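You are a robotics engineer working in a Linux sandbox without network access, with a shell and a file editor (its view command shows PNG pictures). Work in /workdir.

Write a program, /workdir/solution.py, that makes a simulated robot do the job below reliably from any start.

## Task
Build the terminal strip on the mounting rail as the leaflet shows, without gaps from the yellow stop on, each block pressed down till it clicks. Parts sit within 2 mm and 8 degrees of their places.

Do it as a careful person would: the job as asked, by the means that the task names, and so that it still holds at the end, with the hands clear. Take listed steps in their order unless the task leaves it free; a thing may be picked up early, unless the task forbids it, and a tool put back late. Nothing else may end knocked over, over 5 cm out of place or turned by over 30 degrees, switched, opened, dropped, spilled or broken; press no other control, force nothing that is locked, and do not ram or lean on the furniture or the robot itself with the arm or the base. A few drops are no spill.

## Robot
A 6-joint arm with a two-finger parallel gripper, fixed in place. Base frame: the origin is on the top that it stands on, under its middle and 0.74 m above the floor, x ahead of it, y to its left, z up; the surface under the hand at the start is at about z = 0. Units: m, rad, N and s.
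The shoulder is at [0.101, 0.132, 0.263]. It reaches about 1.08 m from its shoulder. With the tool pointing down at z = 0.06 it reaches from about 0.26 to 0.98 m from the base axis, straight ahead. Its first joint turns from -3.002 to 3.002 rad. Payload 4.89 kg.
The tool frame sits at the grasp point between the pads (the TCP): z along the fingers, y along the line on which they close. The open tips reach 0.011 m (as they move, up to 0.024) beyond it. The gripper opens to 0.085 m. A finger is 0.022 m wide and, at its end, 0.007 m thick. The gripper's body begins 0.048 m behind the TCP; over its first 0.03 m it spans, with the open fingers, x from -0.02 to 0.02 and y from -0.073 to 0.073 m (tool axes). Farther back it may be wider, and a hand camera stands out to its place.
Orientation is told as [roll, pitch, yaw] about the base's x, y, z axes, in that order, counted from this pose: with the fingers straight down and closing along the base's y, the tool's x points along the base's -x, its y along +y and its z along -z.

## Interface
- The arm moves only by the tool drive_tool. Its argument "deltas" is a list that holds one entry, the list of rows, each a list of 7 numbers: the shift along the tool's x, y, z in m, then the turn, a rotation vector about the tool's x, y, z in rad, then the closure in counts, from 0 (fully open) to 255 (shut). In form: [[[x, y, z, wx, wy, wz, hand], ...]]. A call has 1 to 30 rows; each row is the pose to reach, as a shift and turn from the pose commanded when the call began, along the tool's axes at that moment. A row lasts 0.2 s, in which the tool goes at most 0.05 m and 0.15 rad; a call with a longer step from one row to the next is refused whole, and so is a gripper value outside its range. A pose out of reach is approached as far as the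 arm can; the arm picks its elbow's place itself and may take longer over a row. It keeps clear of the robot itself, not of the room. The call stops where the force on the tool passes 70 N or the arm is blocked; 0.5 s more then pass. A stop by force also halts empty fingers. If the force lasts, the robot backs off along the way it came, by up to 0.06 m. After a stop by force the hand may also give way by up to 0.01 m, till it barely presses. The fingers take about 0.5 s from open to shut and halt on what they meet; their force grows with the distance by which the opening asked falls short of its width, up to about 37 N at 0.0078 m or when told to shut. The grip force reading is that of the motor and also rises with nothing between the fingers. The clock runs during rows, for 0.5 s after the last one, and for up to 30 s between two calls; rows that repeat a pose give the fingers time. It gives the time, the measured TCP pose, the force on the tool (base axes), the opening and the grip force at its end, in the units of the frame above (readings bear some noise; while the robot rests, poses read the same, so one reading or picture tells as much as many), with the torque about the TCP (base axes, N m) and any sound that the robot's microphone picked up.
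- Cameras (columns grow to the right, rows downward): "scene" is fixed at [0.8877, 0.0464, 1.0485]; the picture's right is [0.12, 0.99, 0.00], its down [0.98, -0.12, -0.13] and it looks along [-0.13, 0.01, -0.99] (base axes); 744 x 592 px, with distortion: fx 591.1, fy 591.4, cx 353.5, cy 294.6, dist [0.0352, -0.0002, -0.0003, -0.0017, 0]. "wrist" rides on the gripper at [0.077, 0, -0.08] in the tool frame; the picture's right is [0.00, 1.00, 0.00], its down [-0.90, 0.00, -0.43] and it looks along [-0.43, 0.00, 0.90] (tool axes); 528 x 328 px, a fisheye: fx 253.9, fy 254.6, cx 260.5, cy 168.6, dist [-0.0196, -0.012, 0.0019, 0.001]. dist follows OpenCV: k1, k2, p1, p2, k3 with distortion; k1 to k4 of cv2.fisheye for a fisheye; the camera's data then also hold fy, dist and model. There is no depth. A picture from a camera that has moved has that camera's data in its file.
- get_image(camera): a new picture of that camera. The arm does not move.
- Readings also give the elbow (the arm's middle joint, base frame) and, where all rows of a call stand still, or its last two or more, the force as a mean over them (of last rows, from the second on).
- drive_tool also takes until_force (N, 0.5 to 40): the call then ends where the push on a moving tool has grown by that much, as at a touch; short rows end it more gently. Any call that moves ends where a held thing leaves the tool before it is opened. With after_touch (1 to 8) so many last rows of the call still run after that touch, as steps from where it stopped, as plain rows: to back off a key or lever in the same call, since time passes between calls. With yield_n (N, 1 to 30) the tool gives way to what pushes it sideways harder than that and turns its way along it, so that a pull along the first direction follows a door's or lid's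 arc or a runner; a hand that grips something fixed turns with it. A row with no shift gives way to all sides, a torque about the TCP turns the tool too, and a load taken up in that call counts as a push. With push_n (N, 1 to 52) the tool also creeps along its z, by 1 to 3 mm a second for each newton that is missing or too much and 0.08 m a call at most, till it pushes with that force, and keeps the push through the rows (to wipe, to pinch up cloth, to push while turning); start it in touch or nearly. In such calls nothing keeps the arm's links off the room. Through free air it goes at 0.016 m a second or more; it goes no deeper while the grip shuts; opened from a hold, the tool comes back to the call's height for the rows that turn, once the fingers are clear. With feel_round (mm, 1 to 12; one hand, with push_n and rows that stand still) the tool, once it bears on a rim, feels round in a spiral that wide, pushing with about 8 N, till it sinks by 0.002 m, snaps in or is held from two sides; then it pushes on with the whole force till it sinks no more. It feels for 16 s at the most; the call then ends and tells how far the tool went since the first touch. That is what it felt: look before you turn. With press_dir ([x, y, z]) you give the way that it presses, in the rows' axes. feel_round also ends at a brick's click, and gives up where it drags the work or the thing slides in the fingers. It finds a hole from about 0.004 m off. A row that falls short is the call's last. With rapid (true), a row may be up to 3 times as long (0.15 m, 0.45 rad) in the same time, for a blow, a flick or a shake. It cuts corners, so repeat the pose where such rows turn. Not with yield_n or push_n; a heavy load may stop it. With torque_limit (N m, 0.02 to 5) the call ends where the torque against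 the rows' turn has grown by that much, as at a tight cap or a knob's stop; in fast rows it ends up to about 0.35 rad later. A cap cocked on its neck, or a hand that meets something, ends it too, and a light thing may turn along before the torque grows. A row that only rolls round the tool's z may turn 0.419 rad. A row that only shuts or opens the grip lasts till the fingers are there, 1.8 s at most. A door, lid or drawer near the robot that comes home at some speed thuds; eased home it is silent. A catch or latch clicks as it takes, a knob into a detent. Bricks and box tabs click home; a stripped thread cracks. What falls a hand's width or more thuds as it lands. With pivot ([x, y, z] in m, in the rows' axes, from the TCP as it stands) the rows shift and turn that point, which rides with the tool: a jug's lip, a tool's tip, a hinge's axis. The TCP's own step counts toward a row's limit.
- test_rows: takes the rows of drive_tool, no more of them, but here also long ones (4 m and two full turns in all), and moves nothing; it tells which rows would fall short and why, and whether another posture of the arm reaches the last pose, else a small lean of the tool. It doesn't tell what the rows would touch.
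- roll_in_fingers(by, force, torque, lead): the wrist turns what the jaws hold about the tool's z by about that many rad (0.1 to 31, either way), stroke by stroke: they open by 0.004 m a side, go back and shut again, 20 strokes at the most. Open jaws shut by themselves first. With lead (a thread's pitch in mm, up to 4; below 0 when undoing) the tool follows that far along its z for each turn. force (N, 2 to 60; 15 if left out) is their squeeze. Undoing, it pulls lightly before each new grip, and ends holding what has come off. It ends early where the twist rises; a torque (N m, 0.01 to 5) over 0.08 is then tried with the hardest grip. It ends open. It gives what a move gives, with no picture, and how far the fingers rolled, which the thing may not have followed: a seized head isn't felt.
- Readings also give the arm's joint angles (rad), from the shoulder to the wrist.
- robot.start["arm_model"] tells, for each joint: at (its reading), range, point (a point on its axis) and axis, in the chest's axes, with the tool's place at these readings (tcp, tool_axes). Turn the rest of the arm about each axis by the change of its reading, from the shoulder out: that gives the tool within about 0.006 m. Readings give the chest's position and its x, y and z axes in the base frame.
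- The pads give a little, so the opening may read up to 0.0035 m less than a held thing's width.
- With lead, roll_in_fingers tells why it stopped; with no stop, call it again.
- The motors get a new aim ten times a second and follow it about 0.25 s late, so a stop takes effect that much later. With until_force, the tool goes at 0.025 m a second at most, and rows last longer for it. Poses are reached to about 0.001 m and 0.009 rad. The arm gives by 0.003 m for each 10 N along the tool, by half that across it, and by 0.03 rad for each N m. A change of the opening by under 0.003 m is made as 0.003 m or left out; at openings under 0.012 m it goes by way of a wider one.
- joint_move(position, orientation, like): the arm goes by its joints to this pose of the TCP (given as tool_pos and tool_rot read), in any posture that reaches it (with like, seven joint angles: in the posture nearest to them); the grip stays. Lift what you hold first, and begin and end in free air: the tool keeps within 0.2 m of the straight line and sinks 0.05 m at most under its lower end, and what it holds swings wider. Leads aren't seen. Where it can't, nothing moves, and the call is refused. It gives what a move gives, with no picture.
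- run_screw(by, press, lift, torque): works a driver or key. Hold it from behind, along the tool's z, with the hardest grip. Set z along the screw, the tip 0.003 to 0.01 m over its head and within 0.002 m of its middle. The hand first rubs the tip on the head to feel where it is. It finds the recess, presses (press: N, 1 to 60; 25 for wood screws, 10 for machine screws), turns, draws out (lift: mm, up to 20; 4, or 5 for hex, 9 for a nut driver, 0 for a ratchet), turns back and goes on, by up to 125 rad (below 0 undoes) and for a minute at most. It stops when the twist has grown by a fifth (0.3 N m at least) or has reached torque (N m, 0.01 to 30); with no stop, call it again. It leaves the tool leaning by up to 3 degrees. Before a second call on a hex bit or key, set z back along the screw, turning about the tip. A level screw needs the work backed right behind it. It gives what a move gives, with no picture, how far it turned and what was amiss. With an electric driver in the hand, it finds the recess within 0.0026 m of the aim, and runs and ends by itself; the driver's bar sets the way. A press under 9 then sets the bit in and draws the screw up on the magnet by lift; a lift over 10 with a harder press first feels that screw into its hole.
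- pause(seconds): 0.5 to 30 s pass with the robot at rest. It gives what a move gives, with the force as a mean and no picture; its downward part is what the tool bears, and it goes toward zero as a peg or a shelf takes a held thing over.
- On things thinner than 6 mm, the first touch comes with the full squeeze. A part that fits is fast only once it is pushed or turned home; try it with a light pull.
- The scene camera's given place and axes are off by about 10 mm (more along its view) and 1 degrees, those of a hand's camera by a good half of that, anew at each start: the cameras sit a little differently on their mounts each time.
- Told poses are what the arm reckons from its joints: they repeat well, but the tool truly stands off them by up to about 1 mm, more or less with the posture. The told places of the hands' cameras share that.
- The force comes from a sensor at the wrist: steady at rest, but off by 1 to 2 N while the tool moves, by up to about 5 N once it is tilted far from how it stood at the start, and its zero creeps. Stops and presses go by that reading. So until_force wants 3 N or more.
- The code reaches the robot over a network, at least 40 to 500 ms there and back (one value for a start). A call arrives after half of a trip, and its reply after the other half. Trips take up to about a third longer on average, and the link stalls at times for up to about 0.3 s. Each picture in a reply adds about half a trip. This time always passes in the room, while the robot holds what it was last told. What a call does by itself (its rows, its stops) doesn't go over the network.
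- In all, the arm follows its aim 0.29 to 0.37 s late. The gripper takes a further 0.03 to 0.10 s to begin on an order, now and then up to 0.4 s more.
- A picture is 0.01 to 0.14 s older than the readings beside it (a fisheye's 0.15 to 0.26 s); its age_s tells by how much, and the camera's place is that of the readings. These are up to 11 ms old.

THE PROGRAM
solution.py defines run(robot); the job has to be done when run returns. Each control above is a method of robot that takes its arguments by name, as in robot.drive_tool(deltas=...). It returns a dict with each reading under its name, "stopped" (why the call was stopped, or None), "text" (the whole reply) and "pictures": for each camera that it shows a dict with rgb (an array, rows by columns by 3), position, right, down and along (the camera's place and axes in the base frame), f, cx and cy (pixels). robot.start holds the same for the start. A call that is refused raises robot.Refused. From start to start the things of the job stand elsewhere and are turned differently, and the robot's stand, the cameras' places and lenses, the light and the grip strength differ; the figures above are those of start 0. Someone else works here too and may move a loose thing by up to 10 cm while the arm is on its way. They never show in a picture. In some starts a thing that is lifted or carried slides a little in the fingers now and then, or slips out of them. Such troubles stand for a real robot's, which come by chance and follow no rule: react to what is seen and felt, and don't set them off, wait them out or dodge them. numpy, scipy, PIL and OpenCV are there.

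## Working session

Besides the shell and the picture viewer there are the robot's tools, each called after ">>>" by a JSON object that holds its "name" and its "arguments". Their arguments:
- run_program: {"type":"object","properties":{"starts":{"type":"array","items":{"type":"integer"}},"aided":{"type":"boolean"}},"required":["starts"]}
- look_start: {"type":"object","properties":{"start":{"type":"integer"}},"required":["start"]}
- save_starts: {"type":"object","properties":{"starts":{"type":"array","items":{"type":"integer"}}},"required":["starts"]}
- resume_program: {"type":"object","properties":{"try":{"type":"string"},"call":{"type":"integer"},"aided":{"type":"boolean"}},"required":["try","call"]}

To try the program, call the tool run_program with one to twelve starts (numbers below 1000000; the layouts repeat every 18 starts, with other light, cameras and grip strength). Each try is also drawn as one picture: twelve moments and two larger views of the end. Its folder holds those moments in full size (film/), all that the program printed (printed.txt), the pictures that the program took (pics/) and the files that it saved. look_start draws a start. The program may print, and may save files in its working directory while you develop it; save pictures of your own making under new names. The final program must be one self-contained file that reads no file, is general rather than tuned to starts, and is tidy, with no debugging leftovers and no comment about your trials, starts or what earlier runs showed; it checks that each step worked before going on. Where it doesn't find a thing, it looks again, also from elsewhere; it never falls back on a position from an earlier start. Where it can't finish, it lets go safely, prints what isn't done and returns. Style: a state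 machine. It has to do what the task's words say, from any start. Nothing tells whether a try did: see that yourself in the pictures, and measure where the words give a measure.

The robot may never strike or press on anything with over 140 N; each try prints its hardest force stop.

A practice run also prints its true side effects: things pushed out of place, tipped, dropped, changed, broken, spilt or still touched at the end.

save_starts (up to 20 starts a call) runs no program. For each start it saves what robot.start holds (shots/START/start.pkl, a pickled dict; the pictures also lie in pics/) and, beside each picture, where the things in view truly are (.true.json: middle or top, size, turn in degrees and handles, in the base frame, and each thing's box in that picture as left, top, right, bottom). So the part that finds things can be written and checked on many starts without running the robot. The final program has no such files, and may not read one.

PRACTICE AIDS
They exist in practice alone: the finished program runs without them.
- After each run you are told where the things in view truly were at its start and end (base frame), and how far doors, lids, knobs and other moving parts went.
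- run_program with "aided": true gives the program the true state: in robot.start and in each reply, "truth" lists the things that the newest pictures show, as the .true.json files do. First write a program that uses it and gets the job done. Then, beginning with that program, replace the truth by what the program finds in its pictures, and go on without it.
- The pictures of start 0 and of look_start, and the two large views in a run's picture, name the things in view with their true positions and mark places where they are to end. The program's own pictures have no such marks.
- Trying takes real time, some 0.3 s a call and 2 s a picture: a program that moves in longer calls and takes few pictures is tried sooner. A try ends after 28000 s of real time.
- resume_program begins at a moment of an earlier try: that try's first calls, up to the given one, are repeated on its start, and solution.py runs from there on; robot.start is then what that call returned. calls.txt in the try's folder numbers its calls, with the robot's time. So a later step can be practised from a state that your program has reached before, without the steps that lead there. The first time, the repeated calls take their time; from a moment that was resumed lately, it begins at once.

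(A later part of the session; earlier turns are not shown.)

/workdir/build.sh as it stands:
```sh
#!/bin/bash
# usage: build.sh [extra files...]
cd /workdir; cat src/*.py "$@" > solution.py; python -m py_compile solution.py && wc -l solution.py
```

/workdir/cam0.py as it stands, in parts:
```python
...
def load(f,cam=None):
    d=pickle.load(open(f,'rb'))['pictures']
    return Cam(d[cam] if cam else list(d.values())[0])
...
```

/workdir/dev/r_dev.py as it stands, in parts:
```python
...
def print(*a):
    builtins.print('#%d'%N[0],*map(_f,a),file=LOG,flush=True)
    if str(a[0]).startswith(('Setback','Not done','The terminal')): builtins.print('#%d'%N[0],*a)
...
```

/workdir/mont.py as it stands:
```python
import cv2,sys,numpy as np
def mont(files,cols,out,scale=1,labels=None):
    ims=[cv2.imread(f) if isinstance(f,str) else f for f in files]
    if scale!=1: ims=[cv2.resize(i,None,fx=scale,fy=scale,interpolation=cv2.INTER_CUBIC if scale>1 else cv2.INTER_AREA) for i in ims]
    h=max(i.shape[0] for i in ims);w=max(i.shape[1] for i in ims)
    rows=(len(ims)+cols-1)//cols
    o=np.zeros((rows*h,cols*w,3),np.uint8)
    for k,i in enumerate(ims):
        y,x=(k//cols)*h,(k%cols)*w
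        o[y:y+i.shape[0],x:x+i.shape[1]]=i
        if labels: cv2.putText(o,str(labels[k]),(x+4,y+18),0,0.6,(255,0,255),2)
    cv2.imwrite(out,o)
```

>>> {"name": "run_program", "arguments": {"starts": [108,109,110,111,112,113,114,115,116], "aided": false}}

```text
start 108: the program ran to its end; ended at 743 s after 360 calls; force stops 0; side effects: none; picture: runs/031_start108/film.png
truly, at the start (base frame, m): jumper bridge middle [0.441, -0.195, 0.014], turned 70.0 degrees; white group marker middle [0.646, -0.019, 0.009], turned 57.0 degrees; jumper bridge middle [0.767, 0.192, 0.014], turned -69.0 degrees; yellow group marker middle [0.885, 0.421, 0.015], turned -147.0 degrees; end stop middle [0.482, -0.122, 0.03], turned 57.0 degrees; grey terminal middle [0.531, -0.049, 0.033], turned 57.0 degrees; grey terminal middle [0.587, -0.138, 0.033], turned 57.0 degrees; grey terminal middle [0.796, 0.316, 0.033], turned 45.0 degrees; earth terminal middle [0.507, -0.086, 0.033], turned 57.0 degrees; partition plate middle [0.863, 0.247, 0.037], turned 45.0 degrees; red terminal middle [0.611, -0.102, 0.033], turned 57.0 degrees; red terminal middle [0.765, 0.285, 0.033], turned 45.0 degrees; blue terminal middle [0.555, -0.012, 0.033], turned 57.0 degrees; blue terminal middle [0.827, 0.346, 0.033], turned 45.0 degrees; earth terminal middle [0.859, 0.377, 0.033], turned 45.0 degrees; end stop middle [0.895, 0.278, 0.03], turned 45.0 degrees
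truly, at the end (base frame, m): jumper bridge middle [0.705, 0.125, 0.072], turned -135.0 degrees; white group marker middle [0.637, 0.058, 0.067], turned 45.0 degrees; jumper bridge middle [0.687, 0.107, 0.072], turned -135.0 degrees; yellow group marker middle [0.726, 0.146, 0.067], turned -135.0 degrees; end stop middle [0.726, 0.146, 0.044], turned 45.0 degrees; grey terminal middle [0.654, 0.074, 0.046], turned 45.0 degrees; grey terminal middle [0.663, 0.083, 0.046], turned 45.0 degrees; grey terminal middle [0.646, 0.066, 0.046], turned 45.0 degrees; earth terminal middle [0.718, 0.138, 0.046], turned 45.0 degrees; partition plate middle [0.677, 0.097, 0.051], turned 45.0 degrees; red terminal middle [0.692, 0.112, 0.046], turned 45.0 degrees; red terminal middle [0.683, 0.103, 0.046], turned 44.0 degrees; blue terminal middle [0.709, 0.129, 0.046], turned 45.0 degrees; blue terminal middle [0.7, 0.12, 0.046], turned 45.0 degrees; earth terminal middle [0.672, 0.092, 0.046], turned 45.0 degrees; end stop middle [0.638, 0.058, 0.044], turned 45.0 degrees
The terminal strip is built.

start 109: the program ran to its end; ended at 771 s after 387 calls; force stops 0; side effects: none; picture: runs/031_start109/film.png
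truly, at the start (base frame, m): jumper bridge middle [0.755, 0.691, 0.011], turned 35.0 degrees; white group marker middle [0.643, 0.452, 0.015], turned -167.0 degrees; jumper bridge middle [0.416, 0.248, 0.014], turned -36.0 degrees; yellow group marker middle [0.482, 0.301, 0.013], turned 135.0 degrees; end stop middle [0.705, 0.661, 0.03], turned -134.0 degrees; grey terminal middle [0.644, 0.598, 0.033], turned -134.0 degrees; grey terminal middle [0.605, 0.696, 0.033], turned -134.0 degrees; grey terminal middle [0.363, 0.161, 0.033], turned -157.0 degrees; earth terminal middle [0.674, 0.63, 0.033], turned -134.0 degrees; partition plate middle [0.326, 0.249, 0.037], turned -157.0 degrees; red terminal middle [0.574, 0.664, 0.033], turned -134.0 degrees; red terminal middle [0.404, 0.178, 0.033], turned -157.0 degrees; blue terminal middle [0.613, 0.566, 0.033], turned -134.0 degrees; blue terminal middle [0.323, 0.144, 0.033], turned -157.0 degrees; earth terminal middle [0.282, 0.127, 0.033], turned -157.0 degrees; end stop middle [0.286, 0.232, 0.03], turned -157.0 degrees
truly, at the end (base frame, m): jumper bridge middle [0.498, 0.37, 0.072], turned -135.0 degrees; white group marker middle [0.564, 0.437, 0.067], turned -135.0 degrees; jumper bridge middle [0.515, 0.388, 0.072], turned 45.0 degrees; yellow group marker middle [0.476, 0.349, 0.067], turned 45.0 degrees; end stop middle [0.477, 0.349, 0.044], turned -135.0 degrees; grey terminal middle [0.556, 0.429, 0.046], turned -135.0 degrees; grey terminal middle [0.539, 0.412, 0.046], turned -135.0 degrees; grey terminal middle [0.548, 0.421, 0.046], turned -135.0 degrees; earth terminal middle [0.531, 0.403, 0.046], turned -135.0 degrees; partition plate middle [0.525, 0.397, 0.051], turned -135.0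 degrees; red terminal middle [0.51, 0.383, 0.046], turned -135.0 degrees; red terminal middle [0.519, 0.392, 0.046], turned -135.0 degrees; blue terminal middle [0.502, 0.374, 0.046], turned -135.0 degrees; blue terminal middle [0.493, 0.366, 0.046], turned -134.0 degrees; earth terminal middle [0.484, 0.357, 0.046], turned 46.0 degrees; end stop middle [0.564, 0.437, 0.044], turned -135.0 degrees
The terminal strip is built.

start 110: the program ran to its end; ended at 644 s after 351 calls; force stops 0; side effects: none; picture: runs/031_start110/film.png
truly, at the start (base frame, m): jumper bridge middle [0.848, -0.43, 0.014], turned 35.0 degrees; white group marker middle [0.446, -0.436, 0.015], turned 72.0 degrees; jumper bridge middle [0.381, -0.223, 0.014], turned 178.0 degrees; yellow group marker middle [0.573, -0.271, 0.015], turned -137.0 degrees; end stop middle [0.798, -0.488, 0.03], turned 170.0 degrees; grey terminal middle [0.712, -0.473, 0.033], turned 170.0 degrees; grey terminal middle [0.771, -0.386, 0.033], turned 170.0 degrees; grey terminal middle [0.247, -0.512, 0.033], turned 170.0 degrees; earth terminal middle [0.755, -0.48, 0.033], turned 170.0 degrees; partition plate middle [0.263, -0.418, 0.037], turned 170.0 degrees; red terminal middle [0.728, -0.378, 0.033], turned 170.0 degrees; red terminal middle [0.29, -0.52, 0.033], turned 170.0 degrees; blue terminal middle [0.668, -0.465, 0.033], turned 170.0 degrees; blue terminal middle [0.204, -0.505, 0.033], turned 170.0 degrees; earth terminal middle [0.16, -0.497, 0.033], turned 170.0 degrees; end stop middle [0.22, -0.41, 0.03], turned 170.0 degrees
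truly, at the end (base frame, m): jumper bridge middle [0.464, -0.34, 0.072], turned 0.0 degrees; white group marker middle [0.558, -0.34, 0.067], turned 0.0 degrees; jumper bridge middle [0.488, -0.34, 0.072], turned -180.0 degrees; yellow group marker middle [0.434, -0.34, 0.067], turned -180.0 degrees; end stop middle [0.558, -0.34, 0.044], turned 180.0 degrees; grey terminal middle [0.547, -0.34, 0.046], turned -180.0 degrees; grey terminal middle [0.535, -0.34, 0.046], turned -180.0 degrees; grey terminal middle [0.523, -0.34, 0.046], turned -179.0 degrees; earth terminal middle [0.51, -0.34, 0.046], turned -180.0 degrees; partition plate middle [0.502, -0.34, 0.051], turned -180.0 degrees; red terminal middle [0.494, -0.34, 0.046], turned -180.0 degrees; red terminal middle [0.482, -0.34, 0.046], turned -180.0 degrees; blue terminal middle [0.47, -0.34, 0.046], turned 180.0 degrees; blue terminal middle [0.457, -0.34, 0.046], turned 179.0 degrees; earth terminal middle [0.445, -0.34, 0.046], turned -180.0 degrees; end stop middle [0.434, -0.34, 0.044], turned -180.0 degrees
The terminal strip is built.

start 111: the program ran to its end; ended at 673 s after 381 calls; force stops 0; side effects: none; picture: runs/031_start111/film.png
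truly, at the start (base frame, m): jumper bridge middle [0.683, 0.667, 0.022], turned 177.0 degrees; white group marker middle [0.657, 0.374, 0.015], turned -10.0 degrees; jumper bridge middle [0.406, 0.356, 0.014], turned 151.0 degrees; yellow group marker middle [0.532, 0.305, 0.015], turned 21.0 degrees; end stop middle [0.739, 0.607, 0.03], turned -120.0 degrees; grey terminal middle [0.695, 0.531, 0.033], turned -120.0 degrees; grey terminal middle [0.633, 0.617, 0.033], turned -120.0 degrees; grey terminal middle [0.389, 0.196, 0.033], turned -136.0 degrees; earth terminal middle [0.717, 0.569, 0.033], turned -120.0 degrees; partition plate middle [0.323, 0.266, 0.037], turned -136.0 degrees; red terminal middle [0.612, 0.578, 0.033], turned -120.0 degrees; red terminal middle [0.421, 0.226, 0.033], turned -136.0 degrees; blue terminal middle [0.674, 0.493, 0.033], turned -120.0 degrees; blue terminal middle [0.357, 0.166, 0.033], turned -136.0 degrees; earth terminal middle [0.325, 0.135, 0.033], turned -136.0 degrees; end stop middle [0.291, 0.235, 0.03], turned -136.0 degrees
truly, at the end (base frame, m): jumper bridge middle [0.497, 0.37, 0.072], turned 45.0 degrees; white group marker middle [0.564, 0.437, 0.067], turned 45.0 degrees; jumper bridge middle [0.515, 0.388, 0.072], turned 45.0 degrees; yellow group marker middle [0.477, 0.35, 0.067], turned 45.0 degrees; end stop middle [0.477, 0.349, 0.044], turned -135.0 degrees; grey terminal middle [0.556, 0.429, 0.046], turned -135.0 degrees; grey terminal middle [0.548, 0.421, 0.046], turned -135.0 degrees; grey terminal middle [0.539, 0.412, 0.046], turned -135.0 degrees; earth terminal middle [0.531, 0.403, 0.046], turned -135.0 degrees; partition plate middle [0.525, 0.397, 0.051], turned -135.0 degrees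; red terminal middle [0.519, 0.392, 0.046], turned -135.0 degrees; red terminal middle [0.51, 0.383, 0.046], turned -135.0 degrees; blue terminal middle [0.502, 0.374, 0.046], turned -135.0 degrees; blue terminal middle [0.493, 0.366, 0.046], turned -135.0 degrees; earth terminal middle [0.484, 0.357, 0.046], turned -135.0 degrees; end stop middle [0.564, 0.437, 0.044], turned -135.0 degrees
Setback: the end stop is not between the jaws
The terminal strip is built.

start 112: the program ran to its end; ended at 737 s after 374 calls; force stops 0; side effects: none; picture: runs/031_start112/film.png
truly, at the start (base frame, m): jumper bridge middle [0.585, 0.486, 0.014], turned 100.0 degrees; white group marker middle [0.445, 0.339, 0.015], turned -102.0 degrees; jumper bridge middle [0.551, 0.216, 0.014], turned -62.0 degrees; yellow group marker middle [0.506, 0.438, 0.015], turned 174.0 degrees; end stop middle [0.798, 0.628, 0.03], turned -119.0 degrees; grey terminal middle [0.755, 0.551, 0.033], turned -119.0 degrees; grey terminal middle [0.693, 0.636, 0.033], turned -119.0 degrees; grey terminal middle [0.411, 0.161, 0.033], turned -142.0 degrees; earth terminal middle [0.777, 0.589, 0.033], turned -119.0 degrees; partition plate middle [0.352, 0.237, 0.037], turned -142.0 degrees; red terminal middle [0.671, 0.597, 0.033], turned -119.0 degrees; red terminal middle [0.446, 0.188, 0.033], turned -142.0 degrees; blue terminal middle [0.734, 0.512, 0.033], turned -119.0 degrees; blue terminal middle [0.376, 0.134, 0.033], turned -142.0 degrees; earth terminal middle [0.341, 0.107, 0.033], turned -142.0 degrees; end stop middle [0.317, 0.21, 0.03], turned -142.0 degrees
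truly, at the end (base frame, m): jumper bridge middle [0.551, 0.352, 0.072], turned 45.0 degrees; white group marker middle [0.6, 0.401, 0.067], turned -135.0 degrees; jumper bridge middle [0.533, 0.335, 0.072], turned 45.0 degrees; yellow group marker middle [0.512, 0.314, 0.067], turned -135.0 degrees; end stop middle [0.512, 0.314, 0.044], turned -135.0 degrees; grey terminal middle [0.592, 0.394, 0.046], turned -135.0 degrees; grey terminal middle [0.583, 0.385, 0.046], turned -135.0 degrees; grey terminal middle [0.575, 0.377, 0.046], turned -135.0 degrees; earth terminal middle [0.52, 0.322, 0.046], turned -135.0 degrees; partition plate middle [0.56, 0.362, 0.051], turned -135.0 degrees; red terminal middle [0.554, 0.356, 0.046], turned -135.0 degrees; red terminal middle [0.546, 0.348, 0.046], turned -135.0 degrees; blue terminal middle [0.528, 0.33, 0.046], turned -135.0 degrees; blue terminal middle [0.537, 0.339, 0.046], turned -135.0 degrees; earth terminal middle [0.566, 0.368, 0.046], turned -135.0 degrees; end stop middle [0.6, 0.402, 0.044], turned -135.0 degrees
Setback: the move was stopped: stopped in row 7: the held thing left the tool; the commanded pose is now the measured one
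The terminal strip is built.

start 113: the program ran to its end; ended at 752 s after 396 calls; force stops 3, the hardest at 89 N; side effects: none; picture: runs/031_start113/film.png
truly, at the start (base frame, m): jumper bridge middle [0.276, -0.812, 0.014], turned -118.0 degrees; white group marker middle [0.29, -0.574, 0.015], turned -137.0 degrees; jumper bridge middle [0.337, -0.451, 0.014], turned -163.0 degrees; yellow group marker middle [0.422, -0.337, 0.015], turned -55.0 degrees; end stop middle [0.464, -0.868, 0.03], turned 95.0 degrees; grey terminal middle [0.456, -0.78, 0.033], turned 95.0 degrees; grey terminal middle [0.555, -0.816, 0.033], turned 95.0 degrees; grey terminal middle [0.34, -0.306, 0.033], turned 124.0 degrees; earth terminal middle [0.46, -0.824, 0.033], turned 95.0 degrees; partition plate middle [0.419, -0.252, 0.037], turned 124.0 degrees; red terminal middle [0.552, -0.772, 0.033], turned 95.0 degrees; red terminal middle [0.365, -0.342, 0.033], turned 124.0 degrees; blue terminal middle [0.452, -0.737, 0.033], turned 95.0 degrees; blue terminal middle [0.315, -0.27, 0.033], turned 124.0 degrees; earth terminal middle [0.29, -0.234, 0.033], turned 124.0 degrees; end stop middle [0.394, -0.216, 0.03], turned 124.0 degrees
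truly, at the end (base frame, m): jumper bridge middle [0.41, -0.538, 0.072], turned -90.0 degrees; white group marker middle [0.41, -0.608, 0.067], turned -89.0 degrees; jumper bridge middle [0.41, -0.514, 0.072], turned 89.0 degrees; yellow group marker middle [0.41, -0.484, 0.067], turned -90.0 degrees; end stop middle [0.41, -0.484, 0.044], turned -90.0 degrees; grey terminal middle [0.41, -0.597, 0.046], turned 90.0 degrees; grey terminal middle [0.41, -0.572, 0.046], turned 90.0 degrees; grey terminal middle [0.41, -0.585, 0.046], turned 90.0 degrees; earth terminal middle [0.41, -0.56, 0.046], turned 90.0 degrees; partition plate middle [0.41, -0.552, 0.051], turned 90.0 degrees; red terminal middle [0.41, -0.544, 0.046], turned 90.0 degrees; red terminal middle [0.41, -0.532, 0.046], turned 90.0 degrees; blue terminal middle [0.41, -0.519, 0.046], turned 89.0 degrees; blue terminal middle [0.41, -0.507, 0.046], turned -90.0 degrees; earth terminal middle [0.41, -0.495, 0.046], turned 90.0 degrees; end stop middle [0.41, -0.608, 0.044], turned 90.0 degrees
Setback: the move was stopped: stopped in row 24: the force on the tool passed its limit at 89 N (the readings are from after the stop); the commanded pose is now the measured one
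Setback: the move was stopped: stopped in row 7: the force on the tool passed its limit at 70 N (the readings are from after the stop); the commanded pose is now the measured one
Setback: the move was stopped: stopped in row 16: the force on the tool passed its limit at 70 N (the readings are from after the stop); the commanded pose is now the measured one
The terminal strip is built.

start 114: the program ran to its end; ended at 641 s after 356 calls; force stops 0; side effects: none; picture: runs/031_start114/film.png
truly, at the start (base frame, m): jumper bridge middle [0.544, -0.271, 0.014], turned -47.0 degrees; white group marker middle [0.417, -0.107, 0.015], turned 155.0 degrees; jumper bridge middle [0.651, -0.309, 0.014], turned -34.0 degrees; yellow group marker middle [0.78, -0.151, 0.015], turned -60.0 degrees; end stop middle [0.601, 0.114, 0.03], turned -61.0 degrees; grey terminal middle [0.643, 0.036, 0.033], turned -61.0 degrees; grey terminal middle [0.538, 0.029, 0.033], turned -61.0 degrees; grey terminal middle [0.87, -0.289, 0.033], turned -54.0 degrees; earth terminal middle [0.622, 0.075, 0.033], turned -61.0 degrees; partition plate middle [0.793, -0.346, 0.037], turned -54.0 degrees; red terminal middle [0.559, -0.01, 0.033], turned -61.0 degrees; red terminal middle [0.844, -0.253, 0.033], turned -54.0 degrees; blue terminal middle [0.665, -0.002, 0.033], turned -61.0 degrees; blue terminal middle [0.896, -0.325, 0.033], turned -54.0 degrees; earth terminal middle [0.922, -0.36, 0.033], turned -54.0 degrees; end stop middle [0.819, -0.381, 0.03], turned -54.0 degrees
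truly, at the end (base frame, m): jumper bridge middle [0.673, -0.192, 0.072], turned -45.0 degrees; white group marker middle [0.624, -0.142, 0.067], turned 135.0 degrees; jumper bridge middle [0.691, -0.21, 0.072], turned -45.0 degrees; yellow group marker middle [0.711, -0.23, 0.067], turned -45.0 degrees; end stop middle [0.711, -0.231, 0.044], turned -45.0 degrees; grey terminal middle [0.649, -0.168, 0.046], turned -44.0 degrees; grey terminal middle [0.64, -0.159, 0.046], turned -45.0 degrees; grey terminal middle [0.632, -0.151, 0.046], turned -45.0 degrees; earth terminal middle [0.657, -0.177, 0.046], turned -45.0 degrees; partition plate middle [0.663, -0.182, 0.051], turned -45.0 degrees; red terminal middle [0.678, -0.197, 0.046], turned -45.0 degrees; red terminal middle [0.669, -0.188, 0.046], turned -45.0 degrees; blue terminal middle [0.695, -0.214, 0.046], turned -45.0 degrees; blue terminal middle [0.686, -0.205, 0.046], turned -45.0 degrees; earth terminal middle [0.704, -0.223, 0.046], turned -45.0 degrees; end stop middle [0.624, -0.143, 0.044], turned -44.0 degrees
The terminal strip is built.

start 115: the program ran to its end; ended at 611 s after 357 calls; force stops 0; side effects: none; picture: runs/031_start115/film.png
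truly, at the start (base frame, m): jumper bridge middle [0.197, -0.419, 0.014], turned 38.0 degrees; white group marker middle [0.62, -0.49, 0.015], turned 80.0 degrees; jumper bridge middle [0.826, -0.556, 0.014], turned 7.0 degrees; yellow group marker middle [0.925, -0.322, 0.015], turned -156.0 degrees; end stop middle [0.252, -0.448, 0.03], turned 8.0 degrees; grey terminal middle [0.339, -0.435, 0.033], turned 8.0 degrees; grey terminal middle [0.309, -0.537, 0.033], turned 8.0 degrees; grey terminal middle [0.777, -0.354, 0.033], turned -8.0 degrees; earth terminal middle [0.295, -0.442, 0.033], turned 8.0 degrees; partition plate middle [0.764, -0.449, 0.037], turned -8.0 degrees; red terminal middle [0.353, -0.53, 0.033], turned 8.0 degrees; red terminal middle [0.734, -0.348, 0.033], turned -8.0 degrees; blue terminal middle [0.382, -0.429, 0.033], turned 8.0 degrees; blue terminal middle [0.821, -0.36, 0.033], turned -8.0 degrees; earth terminal middle [0.865, -0.366, 0.033], turned -8.0 degrees; end stop middle [0.808, -0.455, 0.03], turned -8.0 degrees
truly, at the end (base frame, m): jumper bridge middle [0.562, -0.41, 0.072], turned -180.0 degrees; white group marker middle [0.492, -0.41, 0.067], turned 0.0 degrees; jumper bridge middle [0.586, -0.41, 0.072], turned 0.0 degrees; yellow group marker middle [0.616, -0.41, 0.067], turned 180.0 degrees; end stop middle [0.616, -0.41, 0.044], turned 0.0 degrees; grey terminal middle [0.503, -0.41, 0.046], turned 0.0 degrees; grey terminal middle [0.527, -0.41, 0.046], turned 0.0 degrees; grey terminal middle [0.515, -0.41, 0.046], turned 0.0 degrees; earth terminal middle [0.605, -0.41, 0.046], turned 0.0 degrees; partition plate middle [0.548, -0.41, 0.051], turned 0.0 degrees; red terminal middle [0.568,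 -0.41, 0.046], turned 0.0 degrees; red terminal middle [0.556, -0.41, 0.046], turned 0.0 degrees; blue terminal middle [0.593, -0.41, 0.046], turned 0.0 degrees; blue terminal middle [0.58, -0.41, 0.046], turned 0.0 degrees; earth terminal middle [0.54, -0.41, 0.046], turned 0.0 degrees; end stop middle [0.492, -0.41, 0.044], turned 0.0 degrees
The terminal strip is built.

start 116: the program ran to its end; ended at 663 s after 370 calls; force stops 0; side effects: none; picture: runs/031_start116/film.png
truly, at the start (base frame, m): jumper bridge middle [0.699, 0.386, 0.014], turned -32.0 degrees; white group marker middle [0.555, 0.503, 0.015], turned 44.0 degrees; jumper bridge middle [0.448, 0.346, 0.014], turned 129.0 degrees; yellow group marker middle [0.607, 0.237, 0.015], turned -146.0 degrees; end stop middle [0.727, 0.615, 0.03], turned -142.0 degrees; grey terminal middle [0.658, 0.561, 0.033], turned -142.0 degrees; grey terminal middle [0.633, 0.663, 0.033], turned -142.0 degrees; grey terminal middle [0.439, 0.133, 0.033], turned -154.0 degrees; earth terminal middle [0.692, 0.588, 0.033], turned -142.0 degrees; partition plate middle [0.397, 0.22, 0.037], turned -154.0 degrees; red terminal middle [0.598, 0.636, 0.033], turned -142.0 degrees; red terminal middle [0.478, 0.152, 0.033], turned -154.0 degrees; blue terminal middle [0.623, 0.533, 0.033], turned -142.0 degrees; blue terminal middle [0.399, 0.114, 0.033], turned -154.0 degrees; earth terminal middle [0.359, 0.095, 0.033], turned -154.0 degrees; end stop middle [0.358, 0.201, 0.03], turned -154.0 degrees
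truly, at the end (base frame, m): jumper bridge middle [0.533, 0.335, 0.072], turned 45.0 degrees; white group marker middle [0.6, 0.402, 0.067], turned 45.0 degrees; jumper bridge middle [0.551, 0.352, 0.072], turned 45.0 degrees; yellow group marker middle [0.512, 0.314, 0.067], turned -135.0 degrees; end stop middle [0.512, 0.314, 0.044], turned -135.0 degrees; grey terminal middle [0.592, 0.394, 0.046], turned -135.0 degrees; grey terminal middle [0.575, 0.377, 0.046], turned -135.0 degrees; grey terminal middle [0.583, 0.385, 0.046], turned -135.0 degrees; earth terminal middle [0.566, 0.368, 0.046], turned -135.0 degrees; partition plate middle [0.56, 0.362, 0.051], turned -135.0 degrees; red terminal middle [0.546, 0.348, 0.046], turned -135.0 degrees; red terminal middle [0.554, 0.356, 0.046], turned -135.0 degrees; blue terminal middle [0.537, 0.339, 0.046], turned -135.0 degrees; blue terminal middle [0.528, 0.33, 0.046], turned -135.0 degrees; earth terminal middle [0.52, 0.322, 0.046], turned -135.0 degrees; end stop middle [0.6, 0.402, 0.044], turned -135.0 degrees
Setback: the earth terminal is not between the jaws
The terminal strip is built.
```

```bash
cd /workdir && ls runs/031_start113 runs/031_start113/pics | head -90; head -60 runs/031_start113/calls.txt | cut -c1-260
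```

```text
runs/031_start113:
calls.txt
film
film.png
pics
printed.txt
solution.py

runs/031_start113/pics:
000_scene.json
000_scene.png
000_wrist.json
000_wrist.png
003_scene.json
003_scene.png
006_wrist.json
006_wrist.png
008_wrist.json
008_wrist.png
011_wrist.json
011_wrist.png
013_wrist.json
013_wrist.png
016_wrist.json
016_wrist.png
018_wrist.json
018_wrist.png
021_wrist.json
021_wrist.png
024_wrist.json
024_wrist.png
027_wrist.json
027_wrist.png
030_wrist.json
030_wrist.png
033_wrist.json
033_wrist.png
038_scene.json
038_scene.png
043_scene.json
043_scene.png
048_scene.json
048_scene.png
051_wrist.json
051_wrist.png
053_wrist.json
053_wrist.png
056_wrist.json
056_wrist.png
058_wrist.json
058_wrist.png
061_wrist.json
061_wrist.png
063_wrist.json
063_wrist.png
066_wrist.json
066_wrist.png
068_wrist.json
068_wrist.png
071_wrist.json
071_wrist.png
073_wrist.json
073_wrist.png
076_wrist.json
076_wrist.png
084_wrist.json
084_wrist.png
100_wrist.json
100_wrist.png
108_wrist.json
108_wrist.png
123_wrist.json
123_wrist.png
131_wrist.json
131_wrist.png
145_wrist.json
145_wrist.png
153_wrist.json
153_wrist.png
168_wrist.json
168_wrist.png
175_wrist.json
175_wrist.png
190_wrist.json
190_wrist.png
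197_wrist.json
197_wrist.png
212_wrist.json
212_wrist.png
219_wrist.json
1 1.7 s drive_tool
2 4.0 s drive_tool
3 4.1 s get_image
4 12.3 s drive_tool
5 12.4 s get_image
6 15.9 s drive_tool
7 16.0 s get_image
8 18.6 s drive_tool
9 18.7 s get_image
10 21.8 s drive_tool
11 21.9 s get_image
12 26.2 s drive_tool
13 26.4 s get_image
14 29.0 s drive_tool
15 29.2 s get_image
16 33.8 s drive_tool
17 33.8 s get_image
18 40.4 s drive_tool
19 40.5 s get_image
20 47.2 s drive_tool
21 47.4 s get_image
22 53.8 s drive_tool
23 53.9 s get_image
24 60.5 s drive_tool
25 60.6 s get_image
26 70.3 s drive_tool
27 71.3 s drive_tool
28 73.3 s drive_tool
29 73.4 s get_image
30 76.3 s drive_tool
31 77.3 s drive_tool
32 80.5 s drive_tool
33 80.8 s get_image
34 86.4 s drive_tool
35 87.3 s drive_tool
36 89.0 s drive_tool
37 89.0 s get_image
38 95.0 s drive_tool
39 95.1 s get_image
40 99.3 s drive_tool
41 99.5 s get_image
42 103.5 s drive_tool
43 103.6 s get_image
44 107.5 s drive_tool
45 107.6 s get_image
46 111.6 s drive_tool
47 111.7 s get_image
48 115.0 s drive_tool
49 115.1 s get_image
50 120.2 s drive_tool
51 120.3 s get_image
52 124.8 s drive_tool
53 124.9 s get_image
54 128.4 s drive_tool
55 128.5 s get_image
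56 133.0 s drive_tool
57 133.1 s get_image
58 140.8 s drive_tool
59 140.9 s get_image
60 142.7 s drive_tool
```

View /workdir/runs/031_start113/film.png

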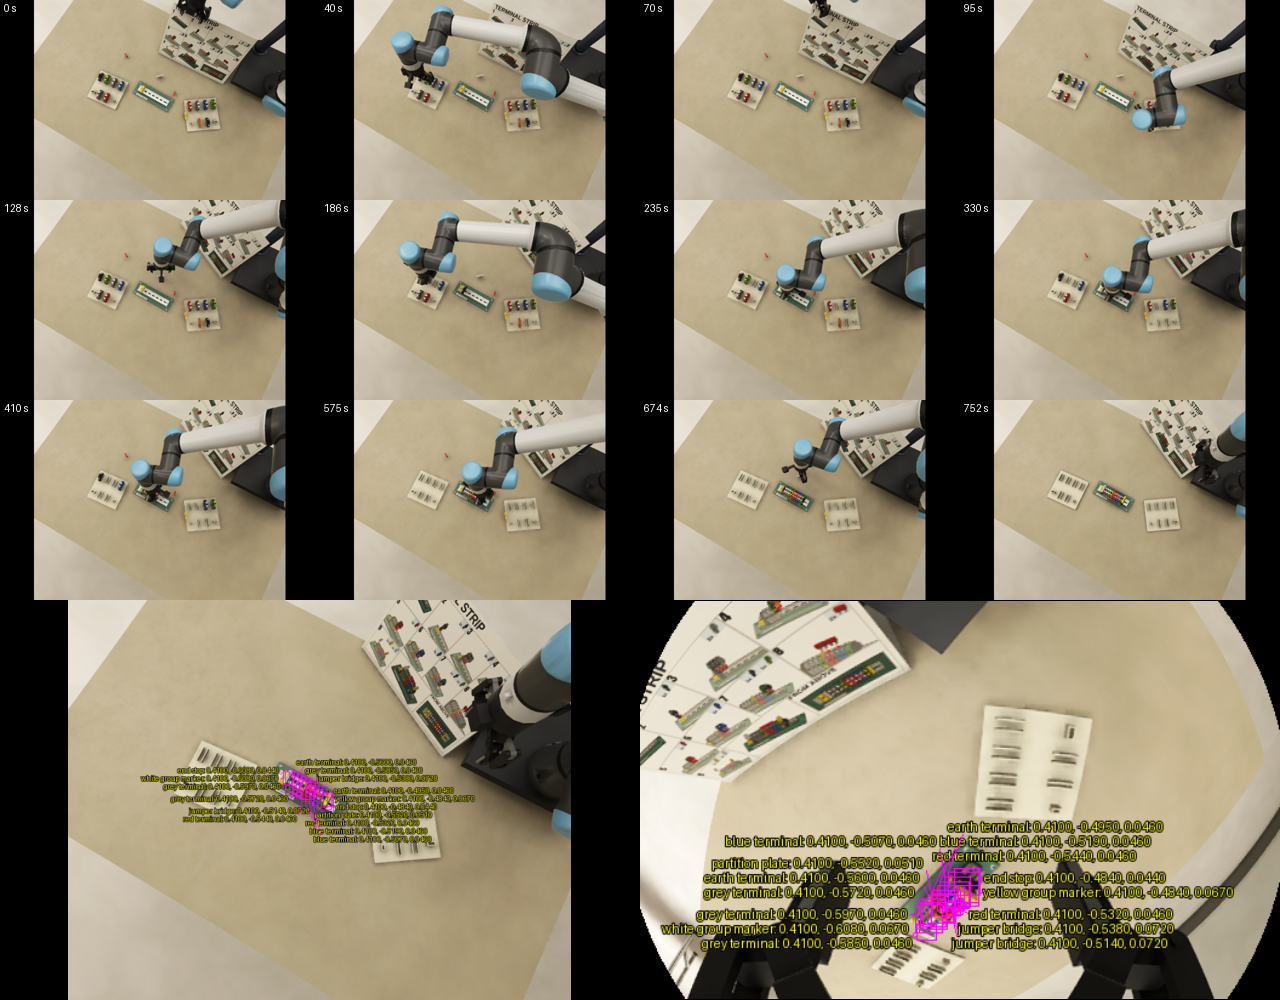

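```bash
cd /workdir && python - <<'EOF'
import cv2, numpy as np, json
ims=[cv2.imread(f'runs/031_start113/pics/{n}_scene.png') for n in ('000','003','038','043')]
print(ims[0].shape)
cv2.imwrite('v/s113.png', np.vstack([np.hstack(ims[:2]),np.hstack(ims[2:])]))
print(json.load(open('runs/031_start113/pics/003_scene.json')))
EOF
cat dev/r_dev.py; cat dev/L.py
```

```text
(592, 744, 3)
{'position': [0.5747, -0.4466, 1.0206], 'right': [-0.5122, 0.8588, 0.0], 'down': [0.8443, 0.5036, -0.183], 'along': [-0.1571, -0.0937, -0.9831], 'f': 536.3, 'cx': 353.5, 'cy': 294.6, 'fy': 536.7, 'dist': [0.0352, -0.0002, -0.0003, -0.0017, 0], 'model': 'radial', 'age_s': 0.1}

import pickle, time, builtins
np.set_printoptions(suppress=True,precision=2,linewidth=200,legacy='1.25')
LOG=open('log.txt','w'); N=[0,0]
def _f(x):
    if isinstance(x,(float,np.floating)): return '%.3g'%x
    if isinstance(x,tuple): return ' '.join(map(_f,x))
    if isinstance(x,np.ndarray) and np.abs(x).max()<1.3: return np.array2string(x,precision=3)
    return str(x)
def print(*a):
    builtins.print('#%d'%N[0],*map(_f,a),file=LOG,flush=True)
    if str(a[0]).startswith(('Setback','Not done','The terminal')): builtins.print('#%d'%N[0],*a)
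trace=print
_run=run
def run(robot):
    log=[]; box={}; last={}
    STD=('clock','tool_pos','tool_rot','contact_force','wrist_torque','gripper_width','grasp_force','joint angles','elbow','mean force','chest position','chest axes',"joints allow a turn about the tool's z of")
    def watch(r):
        for t in r.get('truth',[]):
            if t['centre'][2]>0.1: continue
            key=[k for k in last if k[0]==t['name'] and np.linalg.norm(np.array(k[1])-t['centre'])<0.0025]
            if not key and N[1]>1 and not any(np.linalg.norm(b.middle-t['centre'])<0.0016 for b in box['job'].cell.built.values()): print('   TRUTH',t['name'],t['centre'],t['yaw'],t['tilt'])
            last[t['name'],tuple(t['centre'])]=1
    def gi(camera):
        r=robot.get_image(camera=camera); N[0]+=1; N[1]+=1; c=box['job'].cell; watch(r)
        if c.held and r.get('truth'):
            m=carry(c.arm.pose,c.held.middle); t=min(r['truth'],key=lambda t:np.linalg.norm(m-t['centre']))
            print('   INHAND',t['name'],np.round((t['centre']-m)@c.arm.pose[:3,:3]/MM,1)+0.0,'tilt',t['tilt'],round(math.degrees(math.acos(min(1,(c.arm.pose@c.held.T)[2,2])))))
        pic=dict(r['pictures'][camera]); pic['rgb']=cv2.imencode('.png',np.ascontiguousarray(pic['rgb']))[1]
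        log.append(dict(call=N[0],camera=camera,picture=pic,truth=r.get('truth'),pose=c.arm.pose,width=c.arm.width,mount=c.mounts[camera].T,
            things=[(t.kind,t.T) for t in c.things()],held=c.held and (c.held.kind,c.held.T)))
        return r
    def dt(**k):
        r=robot.drive_tool(**k); N[0]+=1
        extra=[x for x in r['text'].split('\n') if x.split(':')[0] not in STD+('stops so far',)]
        if extra or r['stopped']: print('   reply',r['clock'],[x[:150] for x in extra],'F',r['contact_force'],'w',r['gripper_width'])
        return r
    class R:
        start=robot.start; Refused=robot.Refused; get_image=staticmethod(gi); drive_tool=staticmethod(dt)
    box['job']=job=globals().get('TestJob',Job)(R)
    try: job.run()
    finally:
        pickle.dump(log,open('views.pkl','wb')); print('cpu',time.process_time())
        pickle.dump(job.cell.fixtures['board'].T if 'board' in job.cell.fixtures else None,open('board.pkl','wb'))

import glob,pickle,json,sys,os,time
sys.path.insert(0,'/workdir')
from mont import mont
for _f in sorted(glob.glob('/workdir/src/*.py')): exec(compile(open(_f).read(),_f,'exec'))
np.set_printoptions(suppress=True,precision=2,linewidth=160)
def trace(*a): pass
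def start(s): return pickle.load(open(f'/workdir/shots/{s}/start.pkl','rb'))
def truth(s): return json.load(open(f'/workdir/shots/{s}/pics/000_scene.true.json'))['things']
def true_trays(s):
    t=truth(s); out={}
    part=[x for x in t if x['name']=='partition plate'][0]
    for name in TRAY_SLOTS:
        best=None
        for b in [x for x in t if x['name']=='blue terminal']:
            sl=[q for q in TRAY_SLOTS[name] if q[2]=='blue terminal'][0]
            T=shift(*b['centre'][:2])@turn(0,0,np.radians(b['yaw']))@shift(-sl[0]*MM,-sl[1]*MM)
            e=0;A=[];Bq=[]
            for x,y,k in TRAY_SLOTS[name]:
                p=carry(T,[x*MM,y*MM,0])[:2]; c=min((q for q in t if q['name']==k),key=lambda q:np.linalg.norm(q['centre'][:2]-p))
                e+=np.linalg.norm(c['centre'][:2]-p); A.append(complex(x,y)*MM);Bq.append(complex(*c['centre'][:2]))
            if best is None or e<best[0]:
                A=np.array(A);Bq=np.array(Bq); a=np.angle(((Bq-Bq.mean())*np.conj(A-A.mean())).sum()); o=Bq.mean()-A.mean()*np.exp(1j*a)
                best=(e,shift(o.real,o.imag)@turn(0,0,a))
        out[name]=best[1]
    return out
def bgr(v): return np.clip(v.rgb,0,255).astype(np.uint8)[...,::-1].copy()
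def wire(im,v,things,sc=1,off=(0,0),col=(255,0,255)):
    for th in things:
        P=carry(th.T,th.shape.points); d=P-v.eye; far=np.linalg.norm(d,axis=1)
        h=cast(things,v.eye,d/far[:,None]); uv=(v.project(P[h.far>far-0.001])-off+0.5)*sc-0.5
        uv=np.rint(uv).astype(int); ok=(uv>=0).all(1)&(uv[:,0]<im.shape[1])&(uv[:,1]<im.shape[0])
        im[uv[ok,1],uv[ok,0]]=col
    return im
class Data:
        d=pickle.load(open(path,'rb')); s.mounts={}
        for k,T in d['mounts'].items(): s.mounts[k]=Mount(); s.mounts[k].T=T
        s.fix={k:Thing(k,FIXTURES[k],T) for k,T in d['fix'].items()}; s.log=d['log']; s.views=[]; s.truth={}
        for cam,r in s.log:
            robot=hand_things(r['pose'],r['width'])+(link_things(r['pose']) if cam=='scene' else [])
            s.views.append(View(r['pictures'][cam],s.mounts[cam],robot))
            for t in r.get('truth',[]): s.truth[(t['name'],round(t['centre'][0],2),round(t['centre'][1],2))]=t
        s.blocks=[b for n in TRAY_SLOTS for b in stocked(n,s.fix[n].T)[1:]]
        s.small=[t for t in s.truth.values() if 'jumper' in t['name'] or 'marker' in t['name']]
    def things(s): return list(s.fix.values())+s.blocks
KN={'jumper bridge':'jumper','white group marker':'white marker','yellow group marker':'yellow marker'}
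def crop(v,p,r=40,sc=2,things=None):
    c=np.rint(v.project(np.array(p))).astype(int); im=cv2.copyMakeBorder(bgr(v),r,r,r,r,0); c=np.clip(c,0,[v.width,v.height])
    im=cv2.resize(im[c[1]:c[1]+2*r,c[0]:c[0]+2*r],None,fx=sc,fy=sc,interpolation=cv2.INTER_CUBIC)
    if things: wire(im,v,things,sc,c-r)
    return im
class Run:
    def __init__(s,name):
        s.dir=sorted(glob.glob(f'/workdir/runs/{name}*'))[-1] if not os.path.isdir(f'/workdir/runs/{name}') else f'/workdir/runs/{name}'
        s.log={e['call']:e for e in pickle.load(open(s.dir+'/views.pkl','rb'))}
    def view(s,call,final=False):
        e=s.log[call]; pic=dict(e['picture']); pic['rgb']=cv2.imdecode(pic['rgb'],1); m=Mount(); m.T=e['mount']
        if final: m.T=[x for x in s.log.values() if x['camera']==e['camera']][-1]['mount']
        robot=hand_things(e['pose'],e['width'])+(link_things(e['pose']) if e['camera']=='scene' else [])
        return View(pic,m,robot)
    def things(s,call): return [Thing(k,FIXTURES[k] if k in FIXTURES else KINDS[k].shape,T,FINE_MARGIN*(k=="leaflet")) for k,T in s.log[call]['things']]
    def held(s,call):
        k,T=s.log[call]['held']; return Thing(k,KINDS[k].shape,T)
```

View /workdir/v/s113.png

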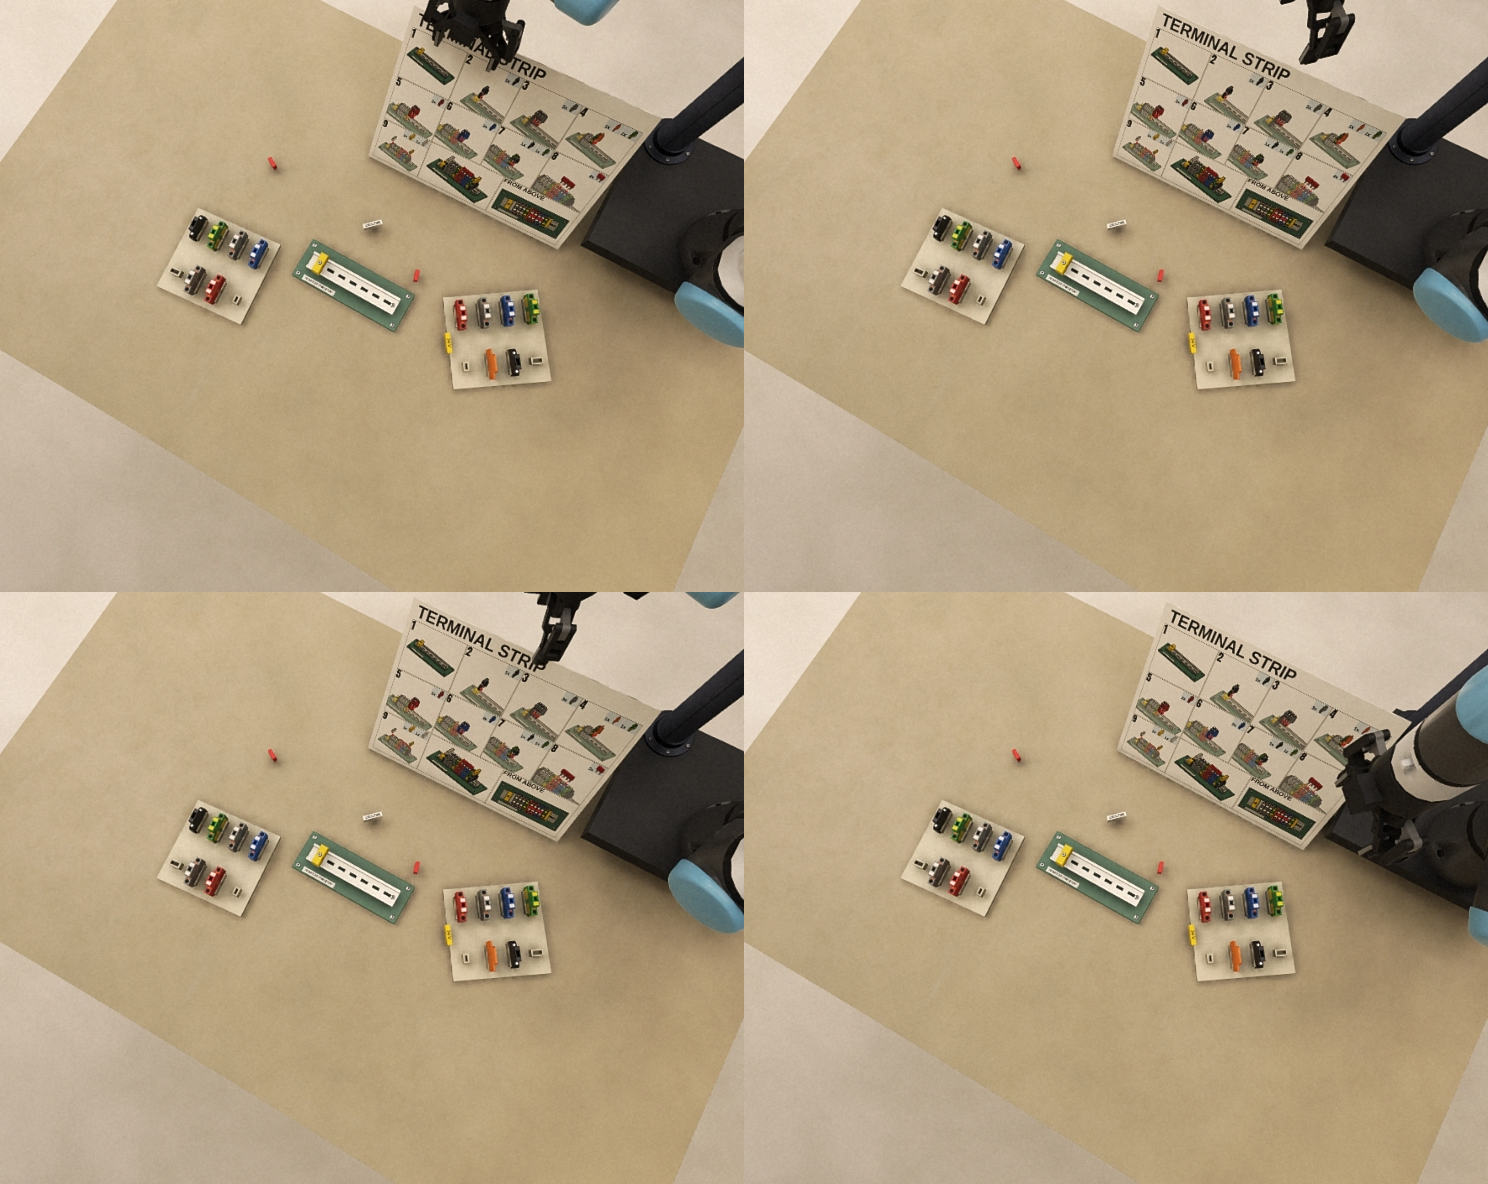

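```bash
cd /workdir && ls runs/031_start113/film && python - <<'EOF'
import cv2, numpy as np, json, glob
fs=sorted(glob.glob('runs/031_start113/film/*'))
ims=[cv2.imread('runs/031_start113/pics/048_scene.png')]+[cv2.imread(f) for f in fs[2:5]]
ims=[cv2.resize(i,(744,592)) for i in ims]
cv2.imwrite('v/s113b.png', np.vstack([np.hstack(ims[:2]),np.hstack(ims[2:])]))
EOF
./build.sh dev/r_dev.py
```

```text
00_0s.png
01_40s.png
02_70s.png
03_95s.png
04_128s.png
05_186s.png
06_235s.png
07_330s.png
08_410s.png
09_575s.png
10_674s.png
11_752s.png
2166 solution.py
```

View /workdir/v/s113b.png

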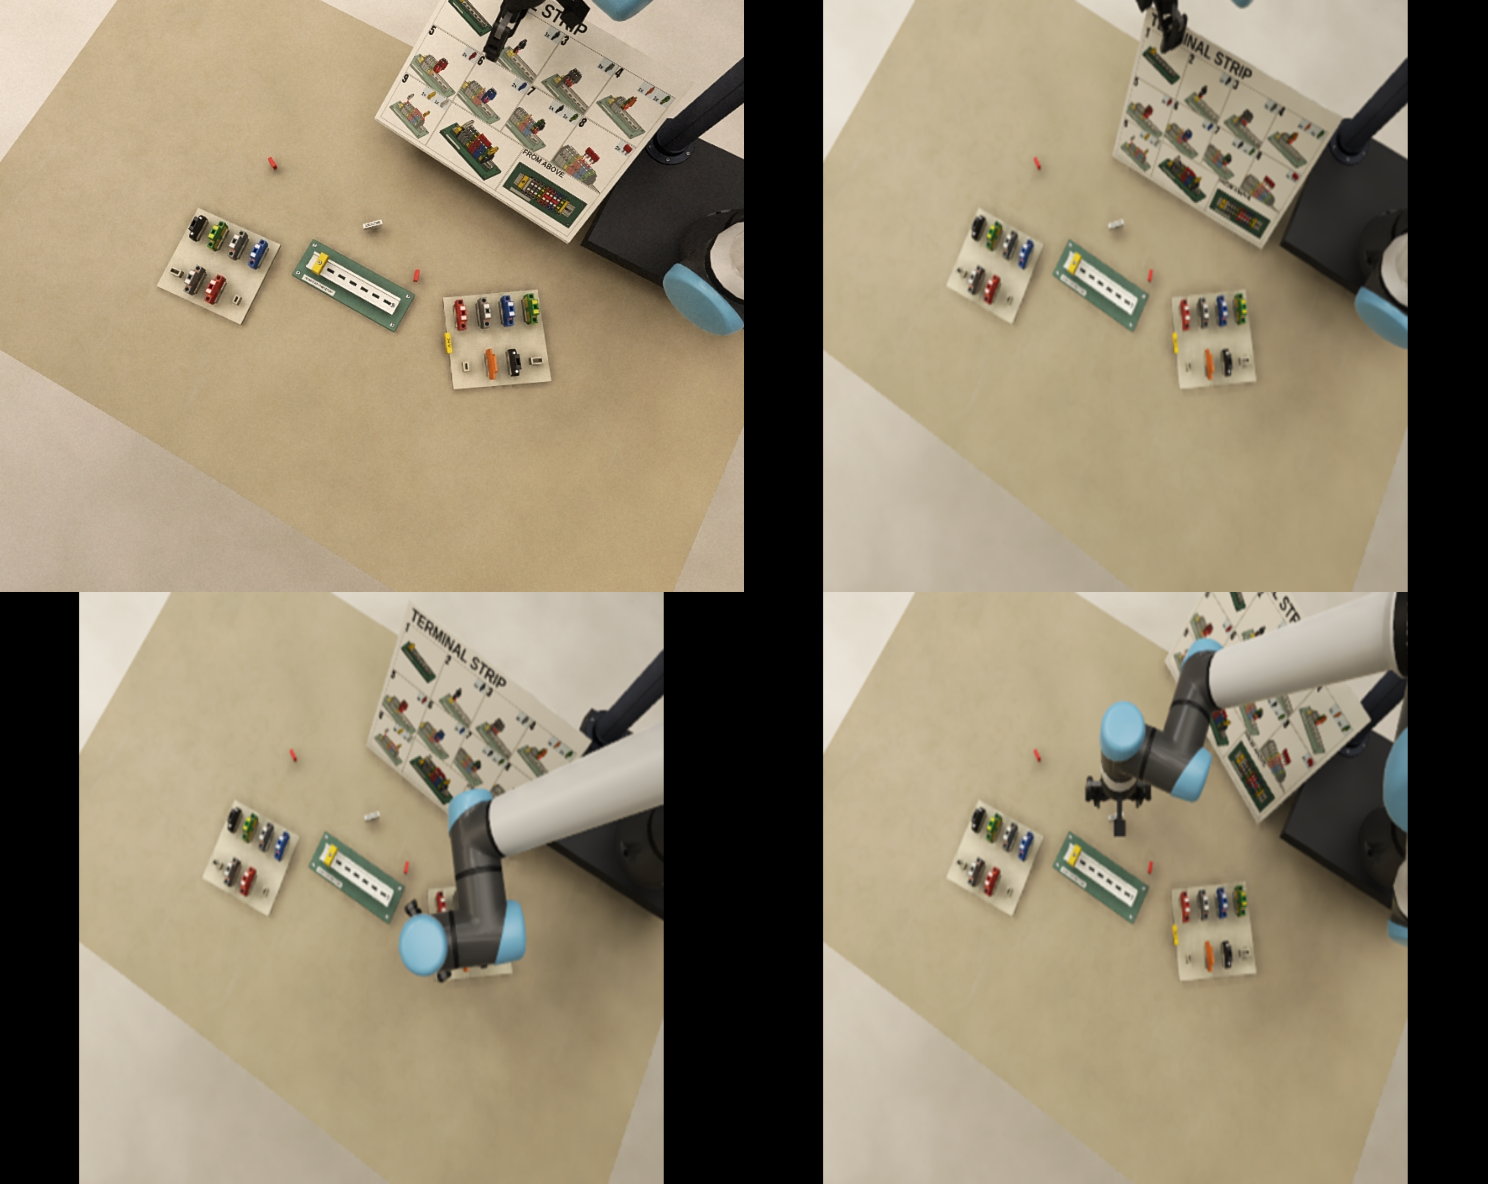

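>>> {"name": "run_program", "arguments": {"starts": [113], "aided": true}}

```text
start 113: the program ran to its end; ended at 755 s after 398 calls; force stops 3, the hardest at 123 N; side effects: none; picture: runs/032_start113/film.png
truly, at the start (base frame, m): jumper bridge middle [0.276, -0.812, 0.014], turned -118.0 degrees; white group marker middle [0.29, -0.574, 0.015], turned -137.0 degrees; jumper bridge middle [0.337, -0.451, 0.014], turned -163.0 degrees; yellow group marker middle [0.422, -0.337, 0.015], turned -55.0 degrees; end stop middle [0.464, -0.868, 0.03], turned 95.0 degrees; grey terminal middle [0.456, -0.78, 0.033], turned 95.0 degrees; grey terminal middle [0.555, -0.816, 0.033], turned 95.0 degrees; grey terminal middle [0.34, -0.306, 0.033], turned 124.0 degrees; earth terminal middle [0.46, -0.824, 0.033], turned 95.0 degrees; partition plate middle [0.419, -0.252, 0.037], turned 124.0 degrees; red terminal middle [0.552, -0.772, 0.033], turned 95.0 degrees; red terminal middle [0.365, -0.342, 0.033], turned 124.0 degrees; blue terminal middle [0.452, -0.737, 0.033], turned 95.0 degrees; blue terminal middle [0.315, -0.27, 0.033], turned 124.0 degrees; earth terminal middle [0.29, -0.234, 0.033], turned 124.0 degrees; end stop middle [0.394, -0.216, 0.03], turned 124.0 degrees
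truly, at the end (base frame, m): jumper bridge middle [0.41, -0.538, 0.072], turned -90.0 degrees; white group marker middle [0.41, -0.608, 0.067], turned -90.0 degrees; jumper bridge middle [0.41, -0.514, 0.072], turned 90.0 degrees; yellow group marker middle [0.41, -0.484, 0.067], turned -90.0 degrees; end stop middle [0.41, -0.484, 0.044], turned -90.0 degrees; grey terminal middle [0.41, -0.597, 0.046], turned 90.0 degrees; grey terminal middle [0.41, -0.572, 0.046], turned 90.0 degrees; grey terminal middle [0.41, -0.585, 0.046], turned 90.0 degrees; earth terminal middle [0.41, -0.56, 0.046], turned 90.0 degrees; partition plate middle [0.41, -0.552, 0.051], turned 90.0 degrees; red terminal middle [0.41, -0.544, 0.046], turned 90.0 degrees; red terminal middle [0.41, -0.532, 0.046], turned 90.0 degrees; blue terminal middle [0.41, -0.519, 0.046], turned 90.0 degrees; blue terminal middle [0.41, -0.507, 0.046], turned -90.0 degrees; earth terminal middle [0.41, -0.495, 0.046], turned 90.0 degrees; end stop middle [0.41, -0.608, 0.044], turned 89.0 degrees
#26 Setback: the move was stopped: stopped in row 24: the force on the tool passed its limit at 86 N (the readings are from after the stop); the commanded pose is now the measured one
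#30 Setback: the move was stopped: stopped in row 6: the force on the tool passed its limit at 70 N (the readings are from after the stop); the commanded pose is now the measured one
#34 Setback: the move was stopped: stopped in row 16: the force on the tool passed its limit at 123 N (the readings are from after the stop); the commanded pose is now the measured one
#398 The terminal strip is built.
```

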